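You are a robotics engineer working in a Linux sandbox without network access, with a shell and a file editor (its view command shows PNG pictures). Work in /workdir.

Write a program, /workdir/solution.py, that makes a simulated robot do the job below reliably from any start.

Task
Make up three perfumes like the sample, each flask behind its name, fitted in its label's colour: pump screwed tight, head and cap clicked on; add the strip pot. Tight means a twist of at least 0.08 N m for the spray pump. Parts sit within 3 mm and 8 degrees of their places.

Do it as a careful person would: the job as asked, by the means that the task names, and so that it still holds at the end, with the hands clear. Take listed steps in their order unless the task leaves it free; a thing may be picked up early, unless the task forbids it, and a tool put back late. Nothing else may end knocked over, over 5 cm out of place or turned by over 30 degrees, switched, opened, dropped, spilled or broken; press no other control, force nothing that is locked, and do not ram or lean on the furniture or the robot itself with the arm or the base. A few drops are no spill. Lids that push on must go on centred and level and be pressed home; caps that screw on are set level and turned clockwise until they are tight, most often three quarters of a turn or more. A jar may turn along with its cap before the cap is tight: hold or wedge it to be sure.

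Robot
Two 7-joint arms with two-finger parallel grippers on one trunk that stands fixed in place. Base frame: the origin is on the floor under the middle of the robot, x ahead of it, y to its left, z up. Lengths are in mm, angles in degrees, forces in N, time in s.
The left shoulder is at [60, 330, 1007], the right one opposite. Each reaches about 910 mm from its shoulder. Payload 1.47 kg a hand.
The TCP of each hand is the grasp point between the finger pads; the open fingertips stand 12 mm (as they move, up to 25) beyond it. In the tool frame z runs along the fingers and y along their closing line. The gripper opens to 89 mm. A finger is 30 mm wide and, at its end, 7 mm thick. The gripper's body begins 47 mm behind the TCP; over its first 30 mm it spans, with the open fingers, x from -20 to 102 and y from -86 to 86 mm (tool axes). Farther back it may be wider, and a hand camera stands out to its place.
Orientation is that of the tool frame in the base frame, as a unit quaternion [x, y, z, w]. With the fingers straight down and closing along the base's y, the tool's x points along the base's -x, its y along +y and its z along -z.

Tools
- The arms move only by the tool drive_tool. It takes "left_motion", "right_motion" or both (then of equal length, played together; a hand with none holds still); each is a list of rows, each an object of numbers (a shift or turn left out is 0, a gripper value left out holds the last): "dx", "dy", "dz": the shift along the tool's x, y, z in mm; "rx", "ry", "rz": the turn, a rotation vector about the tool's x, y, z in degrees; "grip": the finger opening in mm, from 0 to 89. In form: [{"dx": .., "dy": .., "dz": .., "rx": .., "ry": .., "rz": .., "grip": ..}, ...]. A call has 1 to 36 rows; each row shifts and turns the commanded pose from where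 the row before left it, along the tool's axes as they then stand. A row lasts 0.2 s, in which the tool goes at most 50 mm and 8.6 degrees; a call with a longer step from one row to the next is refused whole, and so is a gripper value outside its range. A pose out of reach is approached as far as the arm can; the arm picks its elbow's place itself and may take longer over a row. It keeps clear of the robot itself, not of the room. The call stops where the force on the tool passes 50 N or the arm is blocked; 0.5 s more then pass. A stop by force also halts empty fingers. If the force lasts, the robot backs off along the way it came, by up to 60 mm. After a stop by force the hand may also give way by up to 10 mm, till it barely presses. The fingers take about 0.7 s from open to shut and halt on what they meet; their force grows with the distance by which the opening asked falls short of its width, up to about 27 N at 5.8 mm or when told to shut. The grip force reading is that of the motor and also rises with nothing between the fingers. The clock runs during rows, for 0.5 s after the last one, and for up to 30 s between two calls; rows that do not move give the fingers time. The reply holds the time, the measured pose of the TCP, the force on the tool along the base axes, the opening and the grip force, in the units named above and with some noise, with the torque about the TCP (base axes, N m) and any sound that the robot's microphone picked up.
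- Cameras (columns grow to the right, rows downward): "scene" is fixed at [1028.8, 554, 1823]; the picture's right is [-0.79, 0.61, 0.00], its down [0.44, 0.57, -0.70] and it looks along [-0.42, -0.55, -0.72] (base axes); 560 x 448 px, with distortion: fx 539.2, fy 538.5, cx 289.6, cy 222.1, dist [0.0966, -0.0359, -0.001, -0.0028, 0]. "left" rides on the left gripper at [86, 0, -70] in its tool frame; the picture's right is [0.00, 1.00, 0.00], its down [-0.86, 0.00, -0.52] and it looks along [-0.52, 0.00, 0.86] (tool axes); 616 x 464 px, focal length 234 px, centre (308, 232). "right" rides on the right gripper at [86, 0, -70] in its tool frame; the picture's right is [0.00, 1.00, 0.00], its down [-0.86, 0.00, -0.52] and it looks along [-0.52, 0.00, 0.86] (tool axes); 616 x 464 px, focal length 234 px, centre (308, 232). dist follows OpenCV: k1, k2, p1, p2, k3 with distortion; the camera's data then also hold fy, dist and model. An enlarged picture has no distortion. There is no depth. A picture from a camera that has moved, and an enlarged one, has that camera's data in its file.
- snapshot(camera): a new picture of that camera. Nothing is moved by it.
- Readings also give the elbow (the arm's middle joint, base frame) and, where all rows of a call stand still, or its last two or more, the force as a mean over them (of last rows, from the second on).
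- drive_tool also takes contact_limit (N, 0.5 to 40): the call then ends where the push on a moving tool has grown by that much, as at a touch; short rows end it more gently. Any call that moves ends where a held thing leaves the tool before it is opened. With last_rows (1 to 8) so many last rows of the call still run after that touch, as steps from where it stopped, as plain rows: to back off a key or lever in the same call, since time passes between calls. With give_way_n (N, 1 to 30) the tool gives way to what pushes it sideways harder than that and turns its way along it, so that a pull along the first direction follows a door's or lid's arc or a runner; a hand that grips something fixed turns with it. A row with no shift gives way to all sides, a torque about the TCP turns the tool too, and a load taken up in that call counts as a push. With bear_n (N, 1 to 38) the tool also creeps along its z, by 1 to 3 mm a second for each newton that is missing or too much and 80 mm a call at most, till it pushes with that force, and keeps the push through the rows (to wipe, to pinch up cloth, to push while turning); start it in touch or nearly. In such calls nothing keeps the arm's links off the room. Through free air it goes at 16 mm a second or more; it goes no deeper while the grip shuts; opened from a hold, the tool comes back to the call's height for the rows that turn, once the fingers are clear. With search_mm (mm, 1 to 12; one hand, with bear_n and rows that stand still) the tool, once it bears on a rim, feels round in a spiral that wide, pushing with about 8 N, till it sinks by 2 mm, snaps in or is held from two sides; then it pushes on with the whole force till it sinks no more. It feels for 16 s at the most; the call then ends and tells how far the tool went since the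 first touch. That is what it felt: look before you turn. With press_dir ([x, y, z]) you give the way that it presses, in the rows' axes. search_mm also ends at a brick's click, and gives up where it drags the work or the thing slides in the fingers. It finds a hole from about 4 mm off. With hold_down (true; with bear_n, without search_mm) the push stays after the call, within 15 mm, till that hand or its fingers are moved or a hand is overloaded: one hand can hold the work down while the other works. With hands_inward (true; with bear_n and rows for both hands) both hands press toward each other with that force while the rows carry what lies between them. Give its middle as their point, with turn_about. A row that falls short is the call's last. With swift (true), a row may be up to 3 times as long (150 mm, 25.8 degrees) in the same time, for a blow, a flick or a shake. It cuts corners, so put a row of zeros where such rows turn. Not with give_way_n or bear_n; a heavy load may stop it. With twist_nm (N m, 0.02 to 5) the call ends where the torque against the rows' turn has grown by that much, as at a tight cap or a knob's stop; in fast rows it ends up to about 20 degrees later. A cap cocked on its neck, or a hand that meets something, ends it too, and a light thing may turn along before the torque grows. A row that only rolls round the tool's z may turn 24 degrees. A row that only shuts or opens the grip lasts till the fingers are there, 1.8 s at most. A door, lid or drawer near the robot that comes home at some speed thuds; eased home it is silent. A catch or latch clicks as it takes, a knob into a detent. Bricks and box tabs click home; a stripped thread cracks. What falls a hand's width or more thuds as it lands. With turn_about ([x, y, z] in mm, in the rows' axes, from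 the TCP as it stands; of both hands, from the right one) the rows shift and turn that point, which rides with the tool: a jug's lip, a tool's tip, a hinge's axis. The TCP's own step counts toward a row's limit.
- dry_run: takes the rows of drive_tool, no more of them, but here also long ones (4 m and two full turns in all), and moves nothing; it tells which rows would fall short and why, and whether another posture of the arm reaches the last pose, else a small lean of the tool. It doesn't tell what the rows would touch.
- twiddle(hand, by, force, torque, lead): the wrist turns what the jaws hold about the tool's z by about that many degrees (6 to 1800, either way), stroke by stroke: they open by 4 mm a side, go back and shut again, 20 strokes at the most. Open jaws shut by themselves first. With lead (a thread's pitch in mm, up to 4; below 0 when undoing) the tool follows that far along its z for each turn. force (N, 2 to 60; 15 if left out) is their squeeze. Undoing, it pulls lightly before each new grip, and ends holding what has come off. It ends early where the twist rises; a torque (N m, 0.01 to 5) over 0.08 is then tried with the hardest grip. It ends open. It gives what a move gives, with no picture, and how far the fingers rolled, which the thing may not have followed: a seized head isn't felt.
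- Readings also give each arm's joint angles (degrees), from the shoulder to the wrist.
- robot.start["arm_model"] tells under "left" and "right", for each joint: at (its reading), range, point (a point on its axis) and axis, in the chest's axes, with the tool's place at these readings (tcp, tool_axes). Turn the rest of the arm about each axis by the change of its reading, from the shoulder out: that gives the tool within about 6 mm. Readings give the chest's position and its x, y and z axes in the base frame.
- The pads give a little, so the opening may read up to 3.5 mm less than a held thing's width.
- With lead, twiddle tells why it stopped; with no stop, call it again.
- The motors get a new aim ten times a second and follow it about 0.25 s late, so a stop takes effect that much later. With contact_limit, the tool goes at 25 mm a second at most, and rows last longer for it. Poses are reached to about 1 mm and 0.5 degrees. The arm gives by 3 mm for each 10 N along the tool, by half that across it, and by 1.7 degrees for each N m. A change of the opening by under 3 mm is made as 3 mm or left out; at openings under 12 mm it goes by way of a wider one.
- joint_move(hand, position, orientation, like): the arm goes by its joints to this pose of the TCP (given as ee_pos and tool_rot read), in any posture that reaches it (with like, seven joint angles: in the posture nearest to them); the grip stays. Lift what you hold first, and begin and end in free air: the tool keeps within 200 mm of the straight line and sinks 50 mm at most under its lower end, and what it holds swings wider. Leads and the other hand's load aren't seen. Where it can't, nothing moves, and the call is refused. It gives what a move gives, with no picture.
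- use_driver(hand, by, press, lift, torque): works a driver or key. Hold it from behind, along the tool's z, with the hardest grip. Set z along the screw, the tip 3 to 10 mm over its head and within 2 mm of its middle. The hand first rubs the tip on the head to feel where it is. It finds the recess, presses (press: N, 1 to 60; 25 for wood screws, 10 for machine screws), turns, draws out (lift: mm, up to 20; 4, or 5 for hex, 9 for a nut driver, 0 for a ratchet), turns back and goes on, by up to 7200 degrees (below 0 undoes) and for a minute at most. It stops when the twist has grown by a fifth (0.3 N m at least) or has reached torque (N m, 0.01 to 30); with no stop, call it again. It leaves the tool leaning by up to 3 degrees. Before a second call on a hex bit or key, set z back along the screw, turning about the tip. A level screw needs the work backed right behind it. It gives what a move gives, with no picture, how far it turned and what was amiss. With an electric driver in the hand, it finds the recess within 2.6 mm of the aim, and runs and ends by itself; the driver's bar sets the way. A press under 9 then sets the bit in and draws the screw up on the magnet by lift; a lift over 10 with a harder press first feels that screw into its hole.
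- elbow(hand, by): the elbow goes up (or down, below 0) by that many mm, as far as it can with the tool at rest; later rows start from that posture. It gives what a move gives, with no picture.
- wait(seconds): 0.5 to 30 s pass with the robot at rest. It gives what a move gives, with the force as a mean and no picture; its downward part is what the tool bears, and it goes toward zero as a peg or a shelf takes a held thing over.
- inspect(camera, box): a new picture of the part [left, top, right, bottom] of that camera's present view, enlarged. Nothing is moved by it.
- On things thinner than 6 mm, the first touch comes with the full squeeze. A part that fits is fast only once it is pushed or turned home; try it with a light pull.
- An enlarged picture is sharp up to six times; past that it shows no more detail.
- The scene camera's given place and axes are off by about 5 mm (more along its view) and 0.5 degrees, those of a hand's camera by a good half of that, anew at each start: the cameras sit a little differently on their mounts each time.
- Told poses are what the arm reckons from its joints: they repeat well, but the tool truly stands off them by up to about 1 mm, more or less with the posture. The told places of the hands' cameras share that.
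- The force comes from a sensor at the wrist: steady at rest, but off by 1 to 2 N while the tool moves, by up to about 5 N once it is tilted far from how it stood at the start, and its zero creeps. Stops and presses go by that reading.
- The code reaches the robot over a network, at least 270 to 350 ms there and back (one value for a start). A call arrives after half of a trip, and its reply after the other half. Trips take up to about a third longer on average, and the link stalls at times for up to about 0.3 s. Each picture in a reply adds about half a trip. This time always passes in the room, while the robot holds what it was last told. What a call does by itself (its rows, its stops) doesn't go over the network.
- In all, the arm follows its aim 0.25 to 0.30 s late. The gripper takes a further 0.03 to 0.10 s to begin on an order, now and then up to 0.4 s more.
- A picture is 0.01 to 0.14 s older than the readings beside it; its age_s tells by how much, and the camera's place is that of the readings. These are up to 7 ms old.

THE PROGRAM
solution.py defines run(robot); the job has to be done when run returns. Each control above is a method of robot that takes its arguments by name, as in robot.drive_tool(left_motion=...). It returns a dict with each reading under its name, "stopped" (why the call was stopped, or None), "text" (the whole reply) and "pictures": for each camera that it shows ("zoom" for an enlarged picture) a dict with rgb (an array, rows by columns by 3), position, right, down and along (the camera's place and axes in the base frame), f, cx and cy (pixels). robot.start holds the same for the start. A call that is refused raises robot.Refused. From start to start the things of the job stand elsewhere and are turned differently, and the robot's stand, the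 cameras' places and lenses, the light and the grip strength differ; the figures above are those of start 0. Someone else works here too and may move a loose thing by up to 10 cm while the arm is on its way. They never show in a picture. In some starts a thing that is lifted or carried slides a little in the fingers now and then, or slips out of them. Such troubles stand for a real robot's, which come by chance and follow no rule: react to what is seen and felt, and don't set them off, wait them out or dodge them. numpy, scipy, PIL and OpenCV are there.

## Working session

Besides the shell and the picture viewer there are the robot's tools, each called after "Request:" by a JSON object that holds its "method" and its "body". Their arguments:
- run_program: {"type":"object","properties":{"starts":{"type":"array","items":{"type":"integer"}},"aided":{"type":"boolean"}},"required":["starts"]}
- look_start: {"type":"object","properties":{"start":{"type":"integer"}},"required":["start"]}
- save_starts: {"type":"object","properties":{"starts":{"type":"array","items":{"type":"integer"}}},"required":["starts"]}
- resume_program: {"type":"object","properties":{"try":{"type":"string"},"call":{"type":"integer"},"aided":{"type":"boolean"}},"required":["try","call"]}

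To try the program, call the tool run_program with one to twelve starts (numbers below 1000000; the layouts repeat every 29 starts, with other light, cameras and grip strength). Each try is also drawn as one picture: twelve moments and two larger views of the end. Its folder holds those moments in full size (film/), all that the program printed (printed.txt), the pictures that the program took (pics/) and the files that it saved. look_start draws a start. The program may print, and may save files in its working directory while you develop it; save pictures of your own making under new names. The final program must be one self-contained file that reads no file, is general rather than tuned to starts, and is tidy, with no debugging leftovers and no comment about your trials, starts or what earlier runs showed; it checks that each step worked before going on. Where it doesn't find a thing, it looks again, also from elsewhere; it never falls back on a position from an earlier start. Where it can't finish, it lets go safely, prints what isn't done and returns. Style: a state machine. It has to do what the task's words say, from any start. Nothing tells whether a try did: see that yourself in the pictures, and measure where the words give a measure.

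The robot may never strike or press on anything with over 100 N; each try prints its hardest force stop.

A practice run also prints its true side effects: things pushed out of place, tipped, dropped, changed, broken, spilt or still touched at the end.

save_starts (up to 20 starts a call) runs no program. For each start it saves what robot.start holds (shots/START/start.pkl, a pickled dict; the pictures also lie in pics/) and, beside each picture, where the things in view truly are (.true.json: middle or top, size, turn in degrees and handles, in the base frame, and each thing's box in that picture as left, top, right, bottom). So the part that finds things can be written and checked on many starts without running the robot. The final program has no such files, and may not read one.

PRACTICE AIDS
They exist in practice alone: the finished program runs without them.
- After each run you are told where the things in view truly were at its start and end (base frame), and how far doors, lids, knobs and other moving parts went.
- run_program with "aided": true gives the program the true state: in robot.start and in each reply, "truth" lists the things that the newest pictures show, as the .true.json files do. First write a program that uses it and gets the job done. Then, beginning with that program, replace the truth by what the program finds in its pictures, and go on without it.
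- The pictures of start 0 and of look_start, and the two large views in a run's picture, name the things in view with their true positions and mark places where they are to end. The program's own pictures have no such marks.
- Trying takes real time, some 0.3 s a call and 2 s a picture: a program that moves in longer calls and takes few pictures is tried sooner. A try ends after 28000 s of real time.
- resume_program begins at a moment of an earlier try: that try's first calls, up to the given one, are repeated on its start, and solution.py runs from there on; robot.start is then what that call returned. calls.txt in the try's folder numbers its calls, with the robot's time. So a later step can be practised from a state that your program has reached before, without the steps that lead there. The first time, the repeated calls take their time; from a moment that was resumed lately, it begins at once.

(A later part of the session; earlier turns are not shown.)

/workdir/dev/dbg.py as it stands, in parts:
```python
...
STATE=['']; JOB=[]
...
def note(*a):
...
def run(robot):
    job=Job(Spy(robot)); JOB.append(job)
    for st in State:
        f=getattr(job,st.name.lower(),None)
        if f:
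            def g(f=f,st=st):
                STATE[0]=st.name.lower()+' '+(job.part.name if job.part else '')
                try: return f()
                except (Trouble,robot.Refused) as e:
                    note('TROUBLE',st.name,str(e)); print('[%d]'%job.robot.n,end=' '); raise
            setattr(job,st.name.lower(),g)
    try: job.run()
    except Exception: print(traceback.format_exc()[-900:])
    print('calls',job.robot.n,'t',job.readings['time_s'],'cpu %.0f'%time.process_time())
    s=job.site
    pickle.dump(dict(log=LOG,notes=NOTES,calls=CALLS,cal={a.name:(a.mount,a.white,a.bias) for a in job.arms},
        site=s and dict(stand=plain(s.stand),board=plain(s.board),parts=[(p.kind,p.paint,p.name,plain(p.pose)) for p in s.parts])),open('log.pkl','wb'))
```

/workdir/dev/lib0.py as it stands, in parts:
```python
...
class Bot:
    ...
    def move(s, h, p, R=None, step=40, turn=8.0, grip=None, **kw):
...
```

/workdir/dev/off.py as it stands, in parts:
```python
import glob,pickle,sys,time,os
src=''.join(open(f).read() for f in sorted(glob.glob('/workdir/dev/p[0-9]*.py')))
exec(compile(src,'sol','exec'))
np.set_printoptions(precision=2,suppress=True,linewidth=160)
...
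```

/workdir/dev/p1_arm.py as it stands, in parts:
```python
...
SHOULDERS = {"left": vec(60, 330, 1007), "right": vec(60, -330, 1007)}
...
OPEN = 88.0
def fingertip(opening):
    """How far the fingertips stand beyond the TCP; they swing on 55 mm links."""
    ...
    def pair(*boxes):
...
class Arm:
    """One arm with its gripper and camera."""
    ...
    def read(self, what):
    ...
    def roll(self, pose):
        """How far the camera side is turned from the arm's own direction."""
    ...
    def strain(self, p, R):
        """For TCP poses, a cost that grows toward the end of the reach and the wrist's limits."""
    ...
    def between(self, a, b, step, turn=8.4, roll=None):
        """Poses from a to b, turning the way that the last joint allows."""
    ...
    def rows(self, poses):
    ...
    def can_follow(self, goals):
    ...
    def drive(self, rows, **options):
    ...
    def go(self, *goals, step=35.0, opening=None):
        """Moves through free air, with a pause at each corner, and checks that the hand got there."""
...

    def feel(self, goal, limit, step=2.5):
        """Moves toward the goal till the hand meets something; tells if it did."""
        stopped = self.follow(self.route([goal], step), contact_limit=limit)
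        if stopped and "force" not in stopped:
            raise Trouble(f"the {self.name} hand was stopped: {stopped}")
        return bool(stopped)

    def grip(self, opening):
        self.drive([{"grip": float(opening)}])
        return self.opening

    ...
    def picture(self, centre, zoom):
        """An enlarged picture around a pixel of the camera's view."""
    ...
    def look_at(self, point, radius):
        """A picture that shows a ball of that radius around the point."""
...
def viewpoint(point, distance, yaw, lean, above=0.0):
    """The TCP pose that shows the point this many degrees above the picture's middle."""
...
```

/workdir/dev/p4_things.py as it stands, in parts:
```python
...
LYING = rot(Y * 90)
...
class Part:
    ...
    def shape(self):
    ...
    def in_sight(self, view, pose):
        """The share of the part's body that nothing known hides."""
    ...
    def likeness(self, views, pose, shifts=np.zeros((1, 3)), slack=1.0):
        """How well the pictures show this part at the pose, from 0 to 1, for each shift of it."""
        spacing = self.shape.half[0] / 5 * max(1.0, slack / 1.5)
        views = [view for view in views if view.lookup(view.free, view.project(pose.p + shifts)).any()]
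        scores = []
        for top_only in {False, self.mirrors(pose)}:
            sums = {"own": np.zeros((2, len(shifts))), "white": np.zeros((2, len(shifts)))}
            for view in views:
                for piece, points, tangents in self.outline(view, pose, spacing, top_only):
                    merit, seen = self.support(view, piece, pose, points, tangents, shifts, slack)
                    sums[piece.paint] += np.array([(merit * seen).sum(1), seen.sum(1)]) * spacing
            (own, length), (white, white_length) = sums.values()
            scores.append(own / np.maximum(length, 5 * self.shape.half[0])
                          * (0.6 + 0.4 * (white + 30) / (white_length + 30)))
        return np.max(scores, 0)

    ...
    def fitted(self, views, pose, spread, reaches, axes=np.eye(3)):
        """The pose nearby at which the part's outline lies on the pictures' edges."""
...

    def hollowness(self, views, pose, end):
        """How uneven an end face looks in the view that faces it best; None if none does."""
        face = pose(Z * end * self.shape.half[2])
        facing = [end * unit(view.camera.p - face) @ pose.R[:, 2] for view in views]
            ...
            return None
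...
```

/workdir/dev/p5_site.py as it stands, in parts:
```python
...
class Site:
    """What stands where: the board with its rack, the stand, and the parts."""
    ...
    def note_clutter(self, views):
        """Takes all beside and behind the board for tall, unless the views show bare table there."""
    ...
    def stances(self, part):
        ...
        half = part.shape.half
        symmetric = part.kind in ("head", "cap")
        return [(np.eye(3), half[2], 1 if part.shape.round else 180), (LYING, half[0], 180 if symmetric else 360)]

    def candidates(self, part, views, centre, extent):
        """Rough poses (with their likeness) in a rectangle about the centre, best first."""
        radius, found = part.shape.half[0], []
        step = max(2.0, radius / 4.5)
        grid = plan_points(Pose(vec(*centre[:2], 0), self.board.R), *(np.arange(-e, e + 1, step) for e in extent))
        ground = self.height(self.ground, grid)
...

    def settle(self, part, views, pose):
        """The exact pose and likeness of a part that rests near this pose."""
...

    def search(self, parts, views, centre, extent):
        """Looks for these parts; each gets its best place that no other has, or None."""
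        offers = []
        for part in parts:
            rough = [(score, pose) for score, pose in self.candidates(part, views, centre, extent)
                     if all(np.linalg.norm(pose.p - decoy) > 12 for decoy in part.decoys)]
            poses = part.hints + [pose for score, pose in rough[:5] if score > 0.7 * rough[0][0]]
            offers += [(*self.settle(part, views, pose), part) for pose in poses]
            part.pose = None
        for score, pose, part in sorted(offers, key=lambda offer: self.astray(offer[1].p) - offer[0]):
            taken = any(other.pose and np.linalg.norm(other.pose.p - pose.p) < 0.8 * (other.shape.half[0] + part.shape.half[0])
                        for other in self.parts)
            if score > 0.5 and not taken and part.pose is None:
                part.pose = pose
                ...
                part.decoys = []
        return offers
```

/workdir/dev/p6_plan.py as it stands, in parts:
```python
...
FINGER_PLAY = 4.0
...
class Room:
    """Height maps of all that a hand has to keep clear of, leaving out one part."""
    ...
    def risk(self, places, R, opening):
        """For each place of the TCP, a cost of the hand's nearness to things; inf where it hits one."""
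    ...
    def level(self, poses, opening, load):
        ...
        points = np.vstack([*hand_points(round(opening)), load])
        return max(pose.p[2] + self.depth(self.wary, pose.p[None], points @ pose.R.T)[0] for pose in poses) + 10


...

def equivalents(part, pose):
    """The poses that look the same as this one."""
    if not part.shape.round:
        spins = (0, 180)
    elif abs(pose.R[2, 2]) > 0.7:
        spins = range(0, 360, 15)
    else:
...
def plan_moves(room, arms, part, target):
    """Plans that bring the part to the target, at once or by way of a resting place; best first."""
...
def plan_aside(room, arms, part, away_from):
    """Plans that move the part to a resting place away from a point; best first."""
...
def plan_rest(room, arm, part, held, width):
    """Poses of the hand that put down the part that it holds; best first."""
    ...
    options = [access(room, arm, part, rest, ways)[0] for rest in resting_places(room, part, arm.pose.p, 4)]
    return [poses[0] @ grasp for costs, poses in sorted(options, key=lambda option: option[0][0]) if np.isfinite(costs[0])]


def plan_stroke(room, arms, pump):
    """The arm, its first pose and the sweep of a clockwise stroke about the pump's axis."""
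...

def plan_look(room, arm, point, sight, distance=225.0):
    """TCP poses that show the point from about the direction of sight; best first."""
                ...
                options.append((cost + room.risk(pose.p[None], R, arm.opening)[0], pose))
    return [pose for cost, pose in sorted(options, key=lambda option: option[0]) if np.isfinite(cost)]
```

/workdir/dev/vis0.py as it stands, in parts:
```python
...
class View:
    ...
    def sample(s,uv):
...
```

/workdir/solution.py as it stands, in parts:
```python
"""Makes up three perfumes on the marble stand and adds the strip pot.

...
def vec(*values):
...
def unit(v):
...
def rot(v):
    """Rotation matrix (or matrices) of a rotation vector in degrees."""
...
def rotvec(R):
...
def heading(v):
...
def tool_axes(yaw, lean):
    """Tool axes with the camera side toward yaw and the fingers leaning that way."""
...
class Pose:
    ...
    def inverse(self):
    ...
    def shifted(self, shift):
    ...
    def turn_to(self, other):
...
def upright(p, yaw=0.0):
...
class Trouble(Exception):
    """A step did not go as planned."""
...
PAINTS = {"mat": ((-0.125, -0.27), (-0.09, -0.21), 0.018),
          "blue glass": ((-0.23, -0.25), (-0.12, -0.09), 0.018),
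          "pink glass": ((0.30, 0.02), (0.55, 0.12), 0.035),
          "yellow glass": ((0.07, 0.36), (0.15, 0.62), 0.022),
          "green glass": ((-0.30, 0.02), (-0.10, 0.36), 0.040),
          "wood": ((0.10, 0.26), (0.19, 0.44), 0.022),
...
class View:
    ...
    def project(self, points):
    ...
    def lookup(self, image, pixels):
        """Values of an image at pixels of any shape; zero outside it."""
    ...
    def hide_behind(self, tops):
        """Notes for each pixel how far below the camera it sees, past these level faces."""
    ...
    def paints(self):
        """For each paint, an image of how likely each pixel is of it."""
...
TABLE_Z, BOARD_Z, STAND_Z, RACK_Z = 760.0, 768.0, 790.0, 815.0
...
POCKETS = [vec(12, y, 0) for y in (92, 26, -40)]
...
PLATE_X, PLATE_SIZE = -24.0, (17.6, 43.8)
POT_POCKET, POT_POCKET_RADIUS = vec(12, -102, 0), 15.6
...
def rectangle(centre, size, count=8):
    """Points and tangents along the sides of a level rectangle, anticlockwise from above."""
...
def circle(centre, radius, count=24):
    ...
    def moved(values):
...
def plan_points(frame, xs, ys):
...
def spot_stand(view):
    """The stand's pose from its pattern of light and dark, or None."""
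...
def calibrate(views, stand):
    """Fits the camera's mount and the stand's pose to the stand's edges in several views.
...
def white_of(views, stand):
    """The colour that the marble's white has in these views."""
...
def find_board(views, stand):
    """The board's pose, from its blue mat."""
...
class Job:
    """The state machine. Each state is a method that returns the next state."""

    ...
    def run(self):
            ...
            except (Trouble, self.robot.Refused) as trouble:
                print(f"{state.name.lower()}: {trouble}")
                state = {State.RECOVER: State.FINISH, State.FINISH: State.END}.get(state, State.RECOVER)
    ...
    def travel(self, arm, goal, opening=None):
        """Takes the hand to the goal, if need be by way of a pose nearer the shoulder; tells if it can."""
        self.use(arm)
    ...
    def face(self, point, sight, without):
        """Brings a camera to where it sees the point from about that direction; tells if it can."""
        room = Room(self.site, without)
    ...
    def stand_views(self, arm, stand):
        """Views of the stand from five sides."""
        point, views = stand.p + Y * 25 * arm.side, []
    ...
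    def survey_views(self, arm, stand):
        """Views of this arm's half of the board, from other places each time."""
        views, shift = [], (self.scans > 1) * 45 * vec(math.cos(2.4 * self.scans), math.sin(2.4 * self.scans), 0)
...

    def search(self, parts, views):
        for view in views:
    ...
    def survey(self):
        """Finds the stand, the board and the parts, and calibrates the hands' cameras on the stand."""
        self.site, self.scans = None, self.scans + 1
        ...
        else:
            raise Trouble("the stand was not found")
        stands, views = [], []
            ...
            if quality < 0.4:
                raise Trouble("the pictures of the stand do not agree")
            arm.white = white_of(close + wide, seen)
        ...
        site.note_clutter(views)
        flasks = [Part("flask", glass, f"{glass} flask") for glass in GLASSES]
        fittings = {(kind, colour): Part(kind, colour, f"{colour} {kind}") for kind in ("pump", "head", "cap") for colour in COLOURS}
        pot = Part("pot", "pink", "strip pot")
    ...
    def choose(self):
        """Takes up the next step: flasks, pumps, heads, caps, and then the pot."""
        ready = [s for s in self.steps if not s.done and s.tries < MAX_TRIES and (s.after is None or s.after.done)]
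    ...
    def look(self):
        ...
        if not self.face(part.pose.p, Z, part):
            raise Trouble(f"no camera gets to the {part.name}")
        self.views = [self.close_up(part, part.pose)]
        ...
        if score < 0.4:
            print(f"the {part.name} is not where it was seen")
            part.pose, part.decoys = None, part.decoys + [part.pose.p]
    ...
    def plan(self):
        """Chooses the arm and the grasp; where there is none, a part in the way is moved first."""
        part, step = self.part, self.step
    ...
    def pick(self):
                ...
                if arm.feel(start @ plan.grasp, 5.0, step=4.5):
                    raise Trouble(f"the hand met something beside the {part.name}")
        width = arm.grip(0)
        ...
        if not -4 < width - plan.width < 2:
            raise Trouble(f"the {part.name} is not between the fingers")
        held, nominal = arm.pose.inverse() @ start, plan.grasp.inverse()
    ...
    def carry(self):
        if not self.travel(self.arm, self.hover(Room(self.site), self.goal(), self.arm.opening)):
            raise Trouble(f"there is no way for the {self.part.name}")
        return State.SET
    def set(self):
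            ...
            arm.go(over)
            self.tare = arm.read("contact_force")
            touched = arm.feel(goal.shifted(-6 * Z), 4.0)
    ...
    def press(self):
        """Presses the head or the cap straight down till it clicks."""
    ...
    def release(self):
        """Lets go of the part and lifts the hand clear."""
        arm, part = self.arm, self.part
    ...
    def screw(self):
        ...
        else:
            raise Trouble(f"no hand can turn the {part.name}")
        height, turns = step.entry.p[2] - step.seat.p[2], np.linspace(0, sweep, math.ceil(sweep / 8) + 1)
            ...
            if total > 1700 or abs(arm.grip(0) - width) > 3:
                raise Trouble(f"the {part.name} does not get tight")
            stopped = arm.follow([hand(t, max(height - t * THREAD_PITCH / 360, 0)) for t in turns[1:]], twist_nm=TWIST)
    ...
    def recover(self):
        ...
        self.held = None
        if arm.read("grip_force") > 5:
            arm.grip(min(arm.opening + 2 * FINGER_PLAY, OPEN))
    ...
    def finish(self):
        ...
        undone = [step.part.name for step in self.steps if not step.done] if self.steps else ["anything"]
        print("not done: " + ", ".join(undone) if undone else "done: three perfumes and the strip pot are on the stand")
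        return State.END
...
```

```bash
cd /workdir/dev && python3 - <<'E'
def edit(f):
    global s,fn
    fn=f; s=open(f).read()
def rep(a,b):
    global s
    assert s.count(a)==1,(s.count(a),a)
    s=s.replace(a,b); open(fn,'w').write(s)

edit('p1_arm.py')
rep('''    def grip(self, opening):''','''    def press(self, force, floor):
        """Pushes straight down till a click, that force or that height, and eases off; tells if it clicked.

        The arm gives under load, so each push also takes back the hand's drift to the side.
        """
        line, tare, clicked = self.pose, self.read("contact_force")[2], False
        for _ in range(30):
            load = self.read("contact_force")[2] - tare
            if clicked or load > force or self.pose.p[2] < floor:
                break
            aim = Pose(self.aim.p + (line.p - self.pose.p) * (1, 1, 0) - 2.5 * Z, line.R @ self.pose.R.T @ self.aim.R)
            stopped = self.drive(self.rows([aim]))
            clicked = any(sound in self.readings["text"] for sound in ("snap", "click"))
            self.aim = self.pose if stopped else aim
            if stopped:
                raise Trouble(f"the {self.name} hand was stopped: {stopped}")
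        note("press", load, clicked)
        self.go(Pose(vec(*line.p[:2], self.pose.p[2] + 0.3), line.R))
        return clicked

    def grip(self, opening):''')

edit('p4_things.py')
a=s.index('    def hollowness(')
s=s[:a]+'''    def base_likeness(self, views, pose, end):
        """How much an end looks like the lower one, where 0.3 is in doubt.

        The lower end of a head or a cap is hollow and looks uneven; that of a flask has no neck.
        """
        half = self.shape.half
        if self.kind == "flask":
            neck = pose(circle(Z * end * (half[2] + 6), 3)[0])
            return 1 - np.mean([view.lookup(view.paints[self.paint], view.project(neck)) for view in views])
        facing = [end * unit(view.camera.p - pose(Z * end * half[2])) @ pose.R[:, 2] for view in views]
        if max(facing) < 0.25:
            return 0.3
        view = views[np.argmax(facing)]
        rings = np.vstack([circle(Z * end * half[2], share * half[0])[0] for share in (0.1, 0.3, 0.5, 0.72)])
        return view.lookup(view.tones, view.project(pose(rings)))[:, 2].std()

    def right_way_round(self, views, pose):
        """The pose, or the same end for end, as the pictures show it."""
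        if self.kind in ("head", "cap") or self.kind == "flask" and abs(pose.R[2, 2]) < 0.7:
            top, bottom = (self.base_likeness(views, pose, end) for end in (1, -1))
            note("ends", self, top, bottom)
            if top > bottom:
                return pose @ Pose(np.zeros(3), rot(X * 180))
        return pose
'''
open(fn,'w').write(s)

edit('p5_site.py')
rep('''        symmetric = part.kind in ("head", "cap")
        return [(np.eye(3), half[2], 1 if part.shape.round else 180), (LYING, half[0], 180 if symmetric else 360)]
''','''        if not part.shape.round:
            return [(np.eye(3), half[2], 180), (LYING, half[0], 180), (rot(X * 90), half[1], 180)]
        return [(np.eye(3), half[2], 1), (LYING, half[0], 180 if part.kind in ("head", "cap") else 360)]
''')
rep('''            poses = part.hints + [pose for score, pose in rough[:5] if score > 0.7 * rough[0][0]]
            offers += [(*self.settle(part, views, pose), part) for pose in poses]
''','''            poses = [pose for score, pose in rough[:6] if score > 0.7 * rough[0][0]]
            offers += [(*self.settle(part, views, pose), part) for pose in part.hints + poses]
''')
rep('''            taken = any(other.pose and np.linalg.norm(other.pose.p - pose.p) < 0.8 * (other.shape.half[0] + part.shape.half[0])
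                        for other in self.parts)
''','''            taken = any(np.linalg.norm(other.pose.p - pose.p) < 0.8 * (other.shape.half[0] + part.shape.half[0])
                        for other in self.parts if other.pose and (other.paint != part.paint or not other.hints))
''')

edit('p6_plan.py')
a=s.index('def plan_stroke('); b=s.index('def plan_look(')
s=s[:a]+'''def around(room, arm, point, hand, opening):
    """A pose of the hand turned clockwise about the vertical through a point, by steps of 15, with costs."""
    poses = [upright(point, -spin) @ hand for spin in range(0, 360, 15)]
    costs = [max(arm.strain(p.p, p.R), arm.strain(p.p + 40 * Z, p.R)) + room.risk(p.p[None], p.R, opening)[0] for p in poses]
    return poses, np.array(costs)


def plan_stroke(room, arms, pump):
    """The arm, its first pose and the sweep of a clockwise stroke about the pump's axis; best first."""
    options, width = [], 2 * pump.shape.half[0]
    for arm, lean in itertools.product(arms, (0, 8, 16, 24, 32)):
        R = tool_axes(0, lean)
        corner = R @ vec(-15.5 if lean else 0, 0, fingertip(width))
        tip = R @ vec(-lean / 5, 0, fingertip(width) - 8)
        place = vec(-tip[0], 0, -corner[2] - pump.shape.half[2] + 2.2)
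        poses, costs = around(room, arm, pump.pose.p, Pose(place, R), width + 2 * FINGER_PLAY)
        for first, steps in itertools.product(range(24), (4, 6, 8, 10)):
            options.append((np.roll(costs, -first)[:steps + 1].max() + lean / 8 - steps / 5, (arm, poses[first], 15 * steps)))
    return best_first(options)


def plan_push(room, arms, top):
    """The arm and the pose in which its shut fingertips touch a level face; best first."""
    options = []
    for arm, lean in itertools.product(arms, (0, 8, 16, 24, 32)):
        R = tool_axes(0, lean)
        poses, costs = around(room, arm, top, Pose(-R @ vec(-13 if lean else 0, 0, fingertip(0)), R), 0)
        options += [(cost + lean / 8 + arm.aim.turn_to(pose) / 180, (arm, pose)) for cost, pose in zip(costs, poses)]
    return best_first(options)


'''+s[b:]
rep('''    return [pose for cost, pose in sorted(options, key=lambda option: option[0]) if np.isfinite(cost)]''','''    return best_first(options)''')
rep('''    return [poses[0] @ grasp for costs, poses in sorted(options, key=lambda option: option[0][0]) if np.isfinite(costs[0])]''',
'''    return best_first([(costs[0], poses[0] @ grasp) for costs, poses in options])''')
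rep('''def equivalents(''','''def best_first(options):
    """Of (cost, option) pairs, the options that can be done, the cheapest first."""
    return [option for cost, option in sorted(options, key=lambda pair: pair[0]) if np.isfinite(cost)]


def equivalents(''')
rep('''        return max(pose.p[2] + self.depth''','''        return max(pose.p[2] + self.depth''')
E
cat > p7_job.py <<'E'

# ---------------------------------------------------------------- the job

COLOURS = ("gold", "black", "red")
GLASSES = ("yellow glass", "blue glass", "pink glass")
# The height of a part's middle over the stand: when it is set on, and when it is home.
HEIGHTS = {"flask": (12, 12), "pump": (51.3, 45.3), "head": (67.5, 62), "cap": (69, 57), "pot": (11, 11)}
THREAD_PITCH, TIGHT_TWIST = 2.0, 0.15
TOUCH, PRESS_IN_GRIP, PRESS_FROM_TOP = 4.0, 13.0, 38.0
MAX_TRIES = 10


class State(Enum):
    SURVEY = auto()
    SCAN = auto()
    CHOOSE = auto()
    LOOK = auto()
    PLAN = auto()
    PICK = auto()
    CARRY = auto()
    SET = auto()
    RELEASE = auto()
    SCREW = auto()
    PUSH = auto()
    CHECK = auto()
    RECOVER = auto()
    INSPECT = auto()
    FINISH = auto()
    END = auto()


@dataclass(eq=False)
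class Step:
    """Bringing one part home. It is set on at entry, ends at seat, and builds on the step before."""
    part: Part
    entry: Pose
    seat: Pose
    before: "Step" = None
    tries: int = 0
    turned: float = 0.0
    fast: bool = False
    done: bool = False

    @property
    def rank(self):
        return list(HEIGHTS).index(self.part.kind)

    @property
    def clicks(self):
        return self.part.kind in ("head", "cap")

    @property
    def ready(self):
        return not self.done and self.tries < MAX_TRIES and (self.before is None or self.before.done)

    @property
    def placed(self):
        """Whether the part is at its place, home or not."""
        if self.part.pose is None:
            return False
        off = self.part.pose.p - self.seat.p
        return np.hypot(*off[:2]) < 4 and -3 < off[2] < self.entry.p[2] - self.seat.p[2] + 3 and self.part.pose.R[2, 2] > 0.98

    def finishing(self):
        """The state that follows when the part is at its place."""
        if self.fast or self.part.kind in ("flask", "pot"):
            return State.CHECK
        return State.PUSH if self.clicks else State.SCREW


def read_colours(views, things):
    """Gives each of three things, as lists of faces (points, normal), another of the three colours."""
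    shares = np.zeros((3, 3))
    for row, faces in zip(shares, things):
        for view, (points, normal) in itertools.product(views, faces):
            facing = max(unit(view.camera.p - points.mean(0)) @ normal - 0.15, 0)
            row += [facing * view.lookup(view.paints[colour], view.project(points)).mean() for colour in COLOURS]
        row /= row.sum() + 1e-6
    note("colours", shares.ravel())
    order = max(itertools.permutations(range(3)), key=lambda order: shares[range(3), order].sum())
    return [COLOURS[k] for k in order]


def label_faces(flask):
    points = np.array([(13, y, z) for y in range(-12, 13, 3) for z in range(-12, 13, 3)], float)
    return [(flask.pose(points * (side, 1, 1)), side * flask.pose.R[:, 0]) for side in (1, -1) if flask.pose]


def plate_faces(stand, pocket):
    return [(stand(rectangle(vec(PLATE_X, pocket[1], 0), vec(*PLATE_SIZE) - 4)[0]), Z)]


def raised(pose, level):
    return pose.shifted(Z * max(level - pose.p[2], 0))


class Hands:
    """Both arms at the site. One works at a time, while the other is out of the way."""

    def __init__(self, robot):
        self.robot, self.readings = robot, dict(robot.start)
        self.arms = [Arm(robot, name, self.readings) for name in SHOULDERS]
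        self.site = self.arm = self.part = self.held = None
        self.scans = 0

    # -- moving about

    def load(self):
        """The corners of the held part in the tool frame."""
        return np.zeros((0, 3)) if self.held is None else self.held(self.part.shape.corners)

    def hover(self, pose, opening):
        """The pose above this one at which the hand and its load are clear of everything."""
        return raised(pose, Room(self.site).level([pose], opening, self.load()))

    def way(self, room, start, goal, openings, load):
        """The corners of a way up, over everything and down to the goal."""
        path = [start] + self.arm.between(start, goal, 12)
        level = max(room.level(path, opening, load) for opening in openings)
        return [raised(start, level), raised(goal, level), goal]

    def travel(self, arm, goal, opening=None):
        """Takes the hand to the goal, if need be by way of a pose nearer the shoulder; tells if it can."""
        self.use(arm)
        ways = [[goal]]
        if self.site:
            middle = (arm.aim.p + goal.p) / 2
            inward = unit((arm.shoulder - middle) * (1, 1, 0))
            easy = Pose(vec(*(middle + 90 * inward)[:2], max(middle[2], 960)), tool_axes(heading(-inward), 0))
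            room, openings = Room(self.site), {arm.opening, arm.opening if opening is None else opening}
            direct, there, onward = (self.way(room, a, b, openings, self.load())
                                     for a, b in ((arm.aim, goal), (arm.aim, easy), (easy, goal)))
            ways = [direct, there + onward]
        for corners in ways:
            corners = [b for a, b in zip([arm.aim] + corners, corners) if not np.allclose(a.p, b.p) or a.turn_to(b) > 0.01]
            if not corners or arm.can_follow(corners):
                arm.go(*corners or [goal], opening=opening)
                return True
        return False

    def lift(self):
        """Raises the working hand straight up, clear of everything."""
        self.arm.go(self.hover(self.arm.aim, self.arm.opening), step=15)

    def park(self):
        arm = self.arm
        rest = Pose(vec(340, 470 * arm.side, 1080), tool_axes(0, 0))
        if np.linalg.norm(arm.aim.p - rest.p) > 20 and not self.travel(arm, rest):
            arm.swing_to(rest)

    def use(self, arm):
        """Makes this the working arm."""
        if self.arm not in (None, arm):
            self.park()
        self.arm = arm

    # -- looking

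    def close_up(self, part, pose):
        view = self.arm.look_at(pose.p, np.linalg.norm(part.shape.corners, axis=1).max() + 14)
        view.hide_behind(self.site.tops)
        return view

    def face(self, point, sight, without=None):
        """Brings a camera to where it sees the point from about that direction; tells if it can."""
        room = Room(self.site, without)
        for arm in sorted(self.arms, key=lambda arm: np.linalg.norm(arm.shoulder - point) - 60 * (arm is self.arm)):
            if any(self.travel(arm, pose) for pose in plan_look(room, arm, point, sight)[:4]):
                return True
        return False

    def stand_views(self, arm, stand):
        """Views of the stand from five sides."""
        point, views = stand.p + Y * 25 * arm.side, []
        for turn, distance in ((0, 200), (-45, 170), (45, 170), (-85 * arm.side, 190), (85 * arm.side, 190)):
            poses = [(share, viewpoint(point, distance, heading(point - arm.shoulder) + turn * share, lean, above))
                     for share in (1, 0.7) for lean in (20, 31, 40) for above in (12, 22)]
            options = best_first([(arm.strain(pose.p, pose.R) - 10 * share, pose) for share, pose in poses])
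            if any(self.travel(arm, pose, 30.0) for pose in options[:3]):
                views.append(arm.picture((308, 175), 1.33))
        return views

    def survey_views(self, arm, stand):
        """Views of this arm's half of the board, from other places each time."""
        views, shift = [], (self.scans > 1) * 45 * (rot(Z * 137.5 * self.scans) @ X)
        for x, y in ((-37, 130), (-37, 300), (-127, 230), (60, 215)):
            point = vec(*stand.p[:2], BOARD_Z) + (x, y * arm.side, 0) + shift
            if self.travel(arm, viewpoint(point, 300, 0, 31), OPEN):
                views.append(arm.picture((308, 145 + 50 * (x > 0)), 1.6))
        return views


class Job(Hands):
    """The state machine. Each state is a method that returns the next state."""

    def __init__(self, robot):
        super().__init__(robot)
        self.steps, self.views = [], []
        self.step = self.move = None
        self.inspections = 0

    def run(self):
        state = State.SURVEY
        while state is not State.END:
            try:
                state = getattr(self, state.name.lower())()
            except (Trouble, self.robot.Refused) as trouble:
                print(f"{state.name.lower()}: {trouble}")
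                state = State.FINISH if state is State.RECOVER else State.RECOVER

    # -- finding things

    def survey(self):
        """Finds the stand, the board and the parts, and calibrates the hands' cameras on the stand."""
        self.site, self.scans = None, self.scans + 1
        self.use(self.arms[1])
        stand = self.find_stand(self.arms[0])
        stands, views = [], []
        for arm in self.arms:
            close, wide = self.stand_views(arm, stand), self.survey_views(arm, stand)
            if len(close) < 2 or len(wide) < 2:
                raise Trouble(f"the {arm.name} camera does not get to the stand")
            arm.mount, seen, agreement = calibrate(close + wide, stand)
            note("calibrated", len(close), len(wide), agreement)
            if agreement < 0.35:
                raise Trouble("the pictures of the stand do not agree")
            arm.white = white_of(close + wide, seen)
            for view in wide:
                view.white = arm.white
                view.hide_behind([])
            stands.append(seen)
            views += wide
        stand = upright(np.mean([s.p for s in stands], 0), np.mean([heading(s.R[:, 0]) for s in stands]))
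        for arm, seen in zip(self.arms, stands):
            arm.bias = seen.p - stand.p
        self.site = Site(stand, find_board(views, stand))
        self.site.note_clutter(views)
        self.list_steps(views)
        return State.CHOOSE

    def find_stand(self, arm):
        for x, y in ((580, 100), (580, -50), (580, 250), (700, 100), (460, 100)):
            if self.travel(arm, viewpoint(vec(x, y, STAND_Z), 330, 0, 31)):
                stand = spot_stand(arm.picture((308, 232), 1.0))
                if stand:
                    return stand
        raise Trouble("the stand was not found")

    def list_steps(self, views):
        """Finds the parts, and matches flasks, name plates and fittings by their colour."""
        site = self.site
        flasks = [Part("flask", glass, f"{glass} flask") for glass in GLASSES]
        fittings = [Part(kind, colour, f"{colour} {kind}") for kind in ("pump", "head", "cap") for colour in COLOURS]
        pot = Part("pot", "pink", "strip pot")
        site.parts = [*flasks, *fittings, pot, Part("sample", "green glass", "sample")]
        site.search(site.parts, views)
        if sum(flask.pose is None for flask in flasks) > 1:
            raise Trouble("the flasks were not found")
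        pockets = dict(zip(read_colours(views, [plate_faces(site.stand, pocket) for pocket in POCKETS]), POCKETS))
        stacks = [(pockets[colour], [flask] + [part for part in fittings if part.paint == colour])
                  for flask, colour in zip(flasks, read_colours(views, [label_faces(flask) for flask in flasks]))]
        for pocket, parts in stacks + [(POT_POCKET, [pot])]:
            step = None
            for part in parts:
                step = Step(part, *(site.stand @ upright(pocket + Z * z) for z in HEIGHTS[part.kind]), before=step)
                self.steps.append(step)

    def scan(self):
        """Looks anew for all parts that are not at their places."""
        self.scans += 1
        views = []
        for arm in sorted(self.arms, key=lambda arm: arm is not self.arm):
            views += self.survey_views(arm, self.site.stand)
        self.site.search([step.part for step in self.steps if not step.placed], views)
        note("scan", [(s.part.name, s.part.pose and (s.part.pose.p.round().tolist(), s.part.standing)) for s in self.steps if not s.placed])
        return State.CHOOSE

    def choose(self):
        """Takes up the next step: flasks, pumps, heads, caps, and then the pot."""
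        ready = [step for step in self.steps if step.ready]
        if not ready:
            return State.INSPECT
        self.step = min(ready, key=lambda step: (step.rank, step.tries))
        self.step.tries += 1
        self.part = self.step.part
        return State.LOOK if self.part.pose else State.SCAN

    def look(self):
        """Takes a close look at the part: where exactly it is, and which way round."""
        part = self.part
        if not self.face(part.pose.p, Z, part):
            part.pose, part.decoys = None, part.decoys + [part.pose.p]
            raise Trouble(f"no camera gets to the {part.name}")
        self.views = [self.close_up(part, part.pose)]
        if part.kind in ("head", "cap") and not part.standing:
            for axis in (part.pose.R[:, 2], -part.pose.R[:, 2]):
                if self.face(part.pose.p + axis * part.shape.half[2], unit(axis + Z), part):
                    self.views.append(self.close_up(part, part.pose))
        score, pose = self.site.settle(part, self.views, part.pose)
        note("look", part, score, pose.p - part.pose.p, pose)
        if score < 0.4:
            print(f"look: the {part.name} is not where it was seen")
            part.pose, part.decoys = None, part.decoys + [part.pose.p]
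            return State.SCAN
        part.pose = part.right_way_round(self.views, pose)
        return self.step.finishing() if part is self.step.part and self.step.placed else State.PLAN

    # -- moving a part

    def plan(self):
        """Chooses the arm and the grasp; where there is none, a part in the way is moved first."""
        part, step = self.part, self.step
        room = Room(self.site, part)
        if part is step.part:
            plans = plan_moves(room, self.arms, part, step.seat if step.clicks else step.entry)
        else:
            plans = plan_aside(room, self.arms, part, step.part.pose.p)
        for plan in plans[:12]:
            self.use(plan.arm)
            pick, put = plan.start @ plan.grasp, plan.goal @ plan.grasp
            over = self.hover(pick, plan.opening)
            onward = self.way(room, pick, put, [plan.width], plan.grasp.inverse()(part.shape.corners))
            if plan.arm.can_follow([over, pick, *onward]) and self.travel(plan.arm, over, plan.opening):
                self.move = plan
                note("plan", part, plans.index(plan), plan)
                return State.PICK
        print(f"plan: there is no way to take the {part.name} now")
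        loose = [other.part for other in self.steps if other is not step and other.part.pose and not other.placed]
        near = best_first([(gap if gap < 90 else np.inf, other) for other in loose
                           for gap in [np.linalg.norm(other.pose.p - step.part.pose.p)]])
        if part is step.part and step.tries > 1 and near:
            self.part = near[(step.tries - 2) % len(near)]
            return State.LOOK
        return State.CHOOSE

    def still_there(self, pose):
        """Checks in a new picture, unless it is hidden there, that the part has not moved."""
        part, view = self.part, self.close_up(self.part, pose)
        score, seen = self.site.settle(part, [view], pose)
        note("there", part, score, seen.p - pose.p, part.in_sight(view, pose), pose)
        if part.in_sight(view, pose) > 0.5 and (score < 0.3 or np.linalg.norm(seen.p - pose.p) > 6):
            raise Trouble(f"the {part.name} is not where it was seen")
        return view

    def pick(self):
        """Goes down around the part, looking before and after, and takes hold of it."""
        arm, part, plan = self.arm, self.part, self.move
        yaw_play = 0.001 if part.shape.round and part.standing else 5
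        views = self.views + [self.still_there(plan.start)]
        start = part.fitted(views, plan.start, vec(3, 3, 0.2, 0.2, 0.2, yaw_play), (1.5, 1))
        if arm.feel(start @ plan.grasp, TOUCH + 1, step=4.5):
            raise Trouble(f"the hand met something beside the {part.name}")
        self.still_there(start)
        width = arm.grip(0)
        note("grip", part, width, plan.width)
        if not -4 < width - plan.width < 2:
            raise Trouble(f"the {part.name} is not between the fingers")
        held, planned = arm.pose.inverse() @ start, plan.grasp.inverse()
        pitch = rotvec(held.R @ planned.R.T)[1]
        self.held = Pose(vec(held.p[0], planned.p[1], held.p[2]), rot(Y * pitch) @ planned.R)
        part.pose, part.decoys, part.hints = None, [], []
        return State.CARRY

    def holding(self):
        return self.held is not None and -5 < self.arm.opening - self.move.width < 3

    def goal(self):
        """The hand's pose at which the held part is set down or set on."""
        goal = self.move.goal
        if self.move.final:
            goal = Pose(self.step.entry.p + self.arm.bias, goal.R)
        return goal @ self.held.inverse()

    def carry(self):
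        if not self.travel(self.arm, self.hover(self.goal(), self.arm.opening)):
            raise Trouble(f"there is no way for the {self.part.name}")
        return State.SET

    def set(self):
        """Lowers the part till it touches; where it does not go in, tries again a little aside."""
        arm, part = self.arm, self.part
        if self.move.final:
            part.hints = [self.step.entry, self.step.seat]
        for attempt in range(14):
            goal = self.goal().shifted(rot(Z * 137.5 * attempt) @ X * 0.9 * math.sqrt(attempt))
            arm.go(self.hover(goal, arm.opening))
            arm.feel(goal.shifted(-6 * Z), TOUCH)
            if not self.holding():
                raise Trouble(f"the {part.name} has left the fingers")
            note("set", part, attempt, arm.pose.p - goal.p)
            if arm.pose.p[2] - goal.p[2] < 8 and (not self.move.final or self.engages(goal.p[2], attempt)):
                return State.RELEASE
            self.lift()
        raise Trouble(f"the {part.name} does not go in")

    def engages(self, level, attempt):
        """Presses a fitting on that has touched; tells if it is on far enough to let go of it."""
        arm, step = self.arm, self.step
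        if step.clicks:
            travel = step.entry.p[2] - step.seat.p[2]
            step.fast = arm.press(PRESS_IN_GRIP, level - travel - 1.5)
            note("pressed", self.part, step.fast, arm.pose.p[2] - level)
            return step.fast or level - arm.pose.p[2] > 0.35 * travel
        if self.part.kind == "pump" and arm.pose.p[2] - level > 2:
            arm.press(TOUCH + 2, level + 1)
            note("nudged", self.part, arm.pose.p[2] - level)
            return arm.pose.p[2] - level < 2.5 or attempt > 4
        return True

    def release(self):
        """Lets go of the part and lifts the hand clear."""
        self.part.pose, self.held = self.move.goal, None
        self.arm.grip(self.move.opening)
        self.lift()
        if self.move.final:
            self.step.turned = 0.0
            return self.step.finishing()
        self.part = self.step.part
        return State.LOOK

    # -- making a part fast

    def screw(self):
        """Turns the pump clockwise, stroke by stroke, till two strokes in a row meet the twist."""
        part, step = self.part, self.step
        width, travel = 2 * part.shape.half[0], step.entry.p[2] - step.seat.p[2]
        opening, part.pose = width + 2 * FINGER_PLAY, step.seat

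        def hand(turn, turned):
            height = max(travel - turned * THREAD_PITCH / 360, 0)
            return upright(step.seat.p + arm.bias + Z * height, -turn) @ first.shifted(-step.seat.p)

        for arm, first, sweep in plan_stroke(Room(self.site, part), self.arms, part)[:40:4]:
            self.use(arm)
            over = self.hover(hand(0, 0), opening)
            if arm.can_follow([over, hand(0, 0), hand(sweep / 2, 1e4), hand(sweep, 1e4)]) and self.travel(arm, over, opening):
                break
        else:
            raise Trouble(f"no hand can turn the {part.name}")
        turns, tight = np.linspace(0, sweep, math.ceil(sweep / 8) + 1), 0
        stopped = arm.feel(hand(0, step.turned), TOUCH + 1, step=4.5)
        while tight < 2:
            if stopped or abs(arm.grip(0) - width) > 3:
                part.pose = None
                raise Trouble(f"the {part.name} is not between the fingers")
            stopped = arm.follow([hand(t, step.turned + t) for t in turns[1:]], twist_nm=TIGHT_TWIST)
            turn = (heading(first.R[:, 1]) - heading(arm.pose.R[:, 1]) + 20) % 360 - 20
            step.turned += turn
            note("stroke", part, turn, step.turned, stopped, arm.read("moment"), arm.read("contact_force"))
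            tight = tight + 1 if stopped and "torque" in stopped and (not tight or turn < 40) else 0
            arm.grip(opening)
            if step.turned > 2000 * step.tries:
                raise Trouble(f"the {part.name} does not get tight")
            back = [hand(t, step.turned) for t in turns[::-1] if t < max(turn, 0) + 4]
            stopped = tight < 2 and arm.follow(back)
        step.fast = True
        self.lift()
        return State.CHECK

    def push(self):
        """Presses the head or the cap home from above, with shut fingers."""
        part, step = self.part, self.step
        for arm, pose in plan_push(Room(self.site, part), self.arms, step.seat(Z * part.shape.half[2]))[:40:4]:
            self.use(arm)
            home = pose.shifted(arm.bias)
            over = self.hover(home.shifted(6 * Z), 0)
            if arm.can_follow([over, home]) and self.travel(arm, over, 0.0):
                break
        else:
            raise Trouble(f"no hand can press on the {part.name}")
        arm.grip(0)
        if not arm.feel(home.shifted(-3.5 * Z), TOUCH):
            part.pose = None
            raise Trouble(f"the {part.name} is not on its flask")
        clicked = arm.press(PRESS_FROM_TOP, home.p[2] - 4)
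        note("pushed", part, clicked, arm.pose.p - home.p)
        step.fast = clicked or abs(arm.pose.p[2] - home.p[2]) < 2
        self.lift()
        if not step.fast:
            raise Trouble(f"the {part.name} did not click")
        return State.CHECK

    # -- checking

    def is_home(self, step):
        """Looks whether a part is at its seat; if not, it counts as lost."""
        part, seat = step.part, step.seat.shifted(self.arm.bias)
        view = self.close_up(part, seat)
        seen = part.fitted([view], seat, vec(2, 2, 1, 1, 1, 2), (2.5, 1.5, 1))
        score = part.likeness([view], seen)[0]
        note("check", part, score, seen.p - seat.p)
        return score > 0.3 and np.linalg.norm(seen.p - seat.p) < 4

    def confirm(self, step):
        """Books the step as done if its part is seen at home, from here or from above."""
        step.done = self.is_home(step) or self.face(step.seat.p, Z, step.part) and self.is_home(step)
        step.part.pose = step.seat if step.done else None
        step.fast &= step.done
        if not step.done:
            print(f"check: the {step.part.name} is not at its place")
        return step.done

    def check(self):
        return State.CHOOSE if self.confirm(self.step) else State.SCAN

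    def inspect(self):
        """Looks once more at the top part of each perfume and at the pot."""
        self.inspections += 1
        tops = [step for step in self.steps if step.done and step.part.kind in ("cap", "pot")]
        if self.inspections > 3 or not self.face(self.site.stand(50 * Z), Z):
            return State.FINISH
        return State.FINISH if all([self.confirm(step) for step in tops]) else State.SCAN

    # -- ending

    def let_go(self):
        """Puts down what the working hand holds and lifts it clear."""
        arm = self.arm
        arm.aim = arm.pose
        if self.holding():
            self.lift()
            for goal in plan_rest(Room(self.site), arm, self.part, self.held, self.move.width)[:8]:
                if self.travel(arm, self.hover(goal, arm.opening)):
                    break
            arm.feel(arm.aim.shifted(Z * (TABLE_Z - arm.aim.p[2])), TOUCH)
            self.part.pose = arm.pose @ self.held
        self.held = None
        if arm.read("grip_force") > 5:
            arm.grip(min(arm.opening + 2 * FINGER_PLAY, OPEN))
        arm.go(raised(self.hover(arm.aim, arm.opening), min(arm.aim.p[2] + 30, 900)), step=15)

    def recover(self):
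        if not self.steps:
            return State.SURVEY if self.scans < 4 else State.FINISH
        self.let_go()
        return State.SCAN if self.scans < 60 else State.FINISH

    def finish(self):
        """Takes the hands away and tells what is not done."""
        try:
            if self.steps:
                self.let_go()
            self.park()
        except (Trouble, self.robot.Refused) as trouble:
            print(f"finish: {trouble}")
        undone = [step.part.name for step in self.steps if not step.done] if self.steps else ["the whole job"]
        print("not done: " + ", ".join(undone) if undone else "done: three perfumes and the strip pot are on the stand")
        return State.END


def run(robot):
    Job(robot).run()
E
python3 - <<'E'
import os
os.chdir('/workdir/dev')
def edit(f):
    global s,fn
    fn=f; s=open(f).read()
def rep(a,b):
    global s
    assert s.count(a)==1,(s.count(a),a)
    s=s.replace(a,b); open(fn,'w').write(s)
edit('p1_arm.py')
rep('''    def feel(self''','''    def swing_to(self, goal):
        """Goes to the goal by the joints, in whatever posture reaches it."""
        orientation = Rotation.from_matrix(goal.R).as_quat().tolist()
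        self.readings.update(self.robot.joint_move(hand=self.name, position=goal.p.tolist(), orientation=orientation))
        self.aim = self.pose

    def feel(self''')
edit('p5_site.py')
rep('''    def candidates(self, part, views, centre, extent):
        """Rough poses (with their likeness) in a rectangle about the centre, best first."""''','''    def candidates(self, part, views):
        """Rough poses (with their likeness) on and around the board, best first."""''')
rep('''plan_points(Pose(vec(*centre[:2], 0), self.board.R), *(np.arange(-e, e + 1, step) for e in extent))''','''plan_points(self.board.shifted(-BOARD_Z * Z), np.arange(-160, 260, step), np.arange(-470, 470, step))''')
rep('''    def search(self, parts, views, centre, extent):''','''    def search(self, parts, views):''')
rep('''        offers = []
''','''        for view in views:
            view.hide_behind(self.tops)
        offers = []
''')
rep("self.candidates(part, views, centre, extent)","self.candidates(part, views)")
rep('''        return offers
''','''        note("offers", [(part.name, round(score, 2), pose.p.round().tolist(), round(pose.R[2, 2], 1), pose is part.pose) for score, pose, part in offers])
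''')
edit('off.py')
rep("exec(compile(src","note=lambda *a:None\nexec(compile(src")
edit('dbg.py')
rep("    try: job.run()\n","    if 'inject' in globals(): inject(job)\n    try: job.run()\n")
E
cat > drop.py <<'E'

def inject(job):
    import random
    rng=random.Random(int(abs(job.readings['left_ee_pos'][0]*10+job.readings['right_ee_pos'][1]*1000))); dropped=[]
    victims=rng.sample(['flask','pump','head','cap','pot'],3); which={k:rng.randrange(3 if k!='pot' else 1) for k in victims}; cnt={}
    for arm in job.arms:
        def follow(poses,opening=None,arm=arm,f=arm.follow,**kw):
            if STATE[0].startswith('carry') and job.held is not None and len(poses)>3:
                k=job.part.kind; cnt[k]=cnt.get(k,-1)+1
                if which.get(k)==cnt[k]:
                    n=rng.randrange(1,min(len(poses),33)); rows=arm.rows(poses[:n+2]); rows[n-1]['grip']=min(arm.opening+12,88.)
                    arm.drive(rows); arm.grip(0); arm.aim=arm.pose
                    print('INJECTED drop',job.part.name,n,len(poses),arm.pose.p.round()); return 'injected'
            return f(poses,opening,**kw)
        arm.follow=follow
E
./build.sh dbg.py && python3 -m pyflakes ../solution.py 2>&1 | head
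```

```text
python3.13: No module named pyflakes
```

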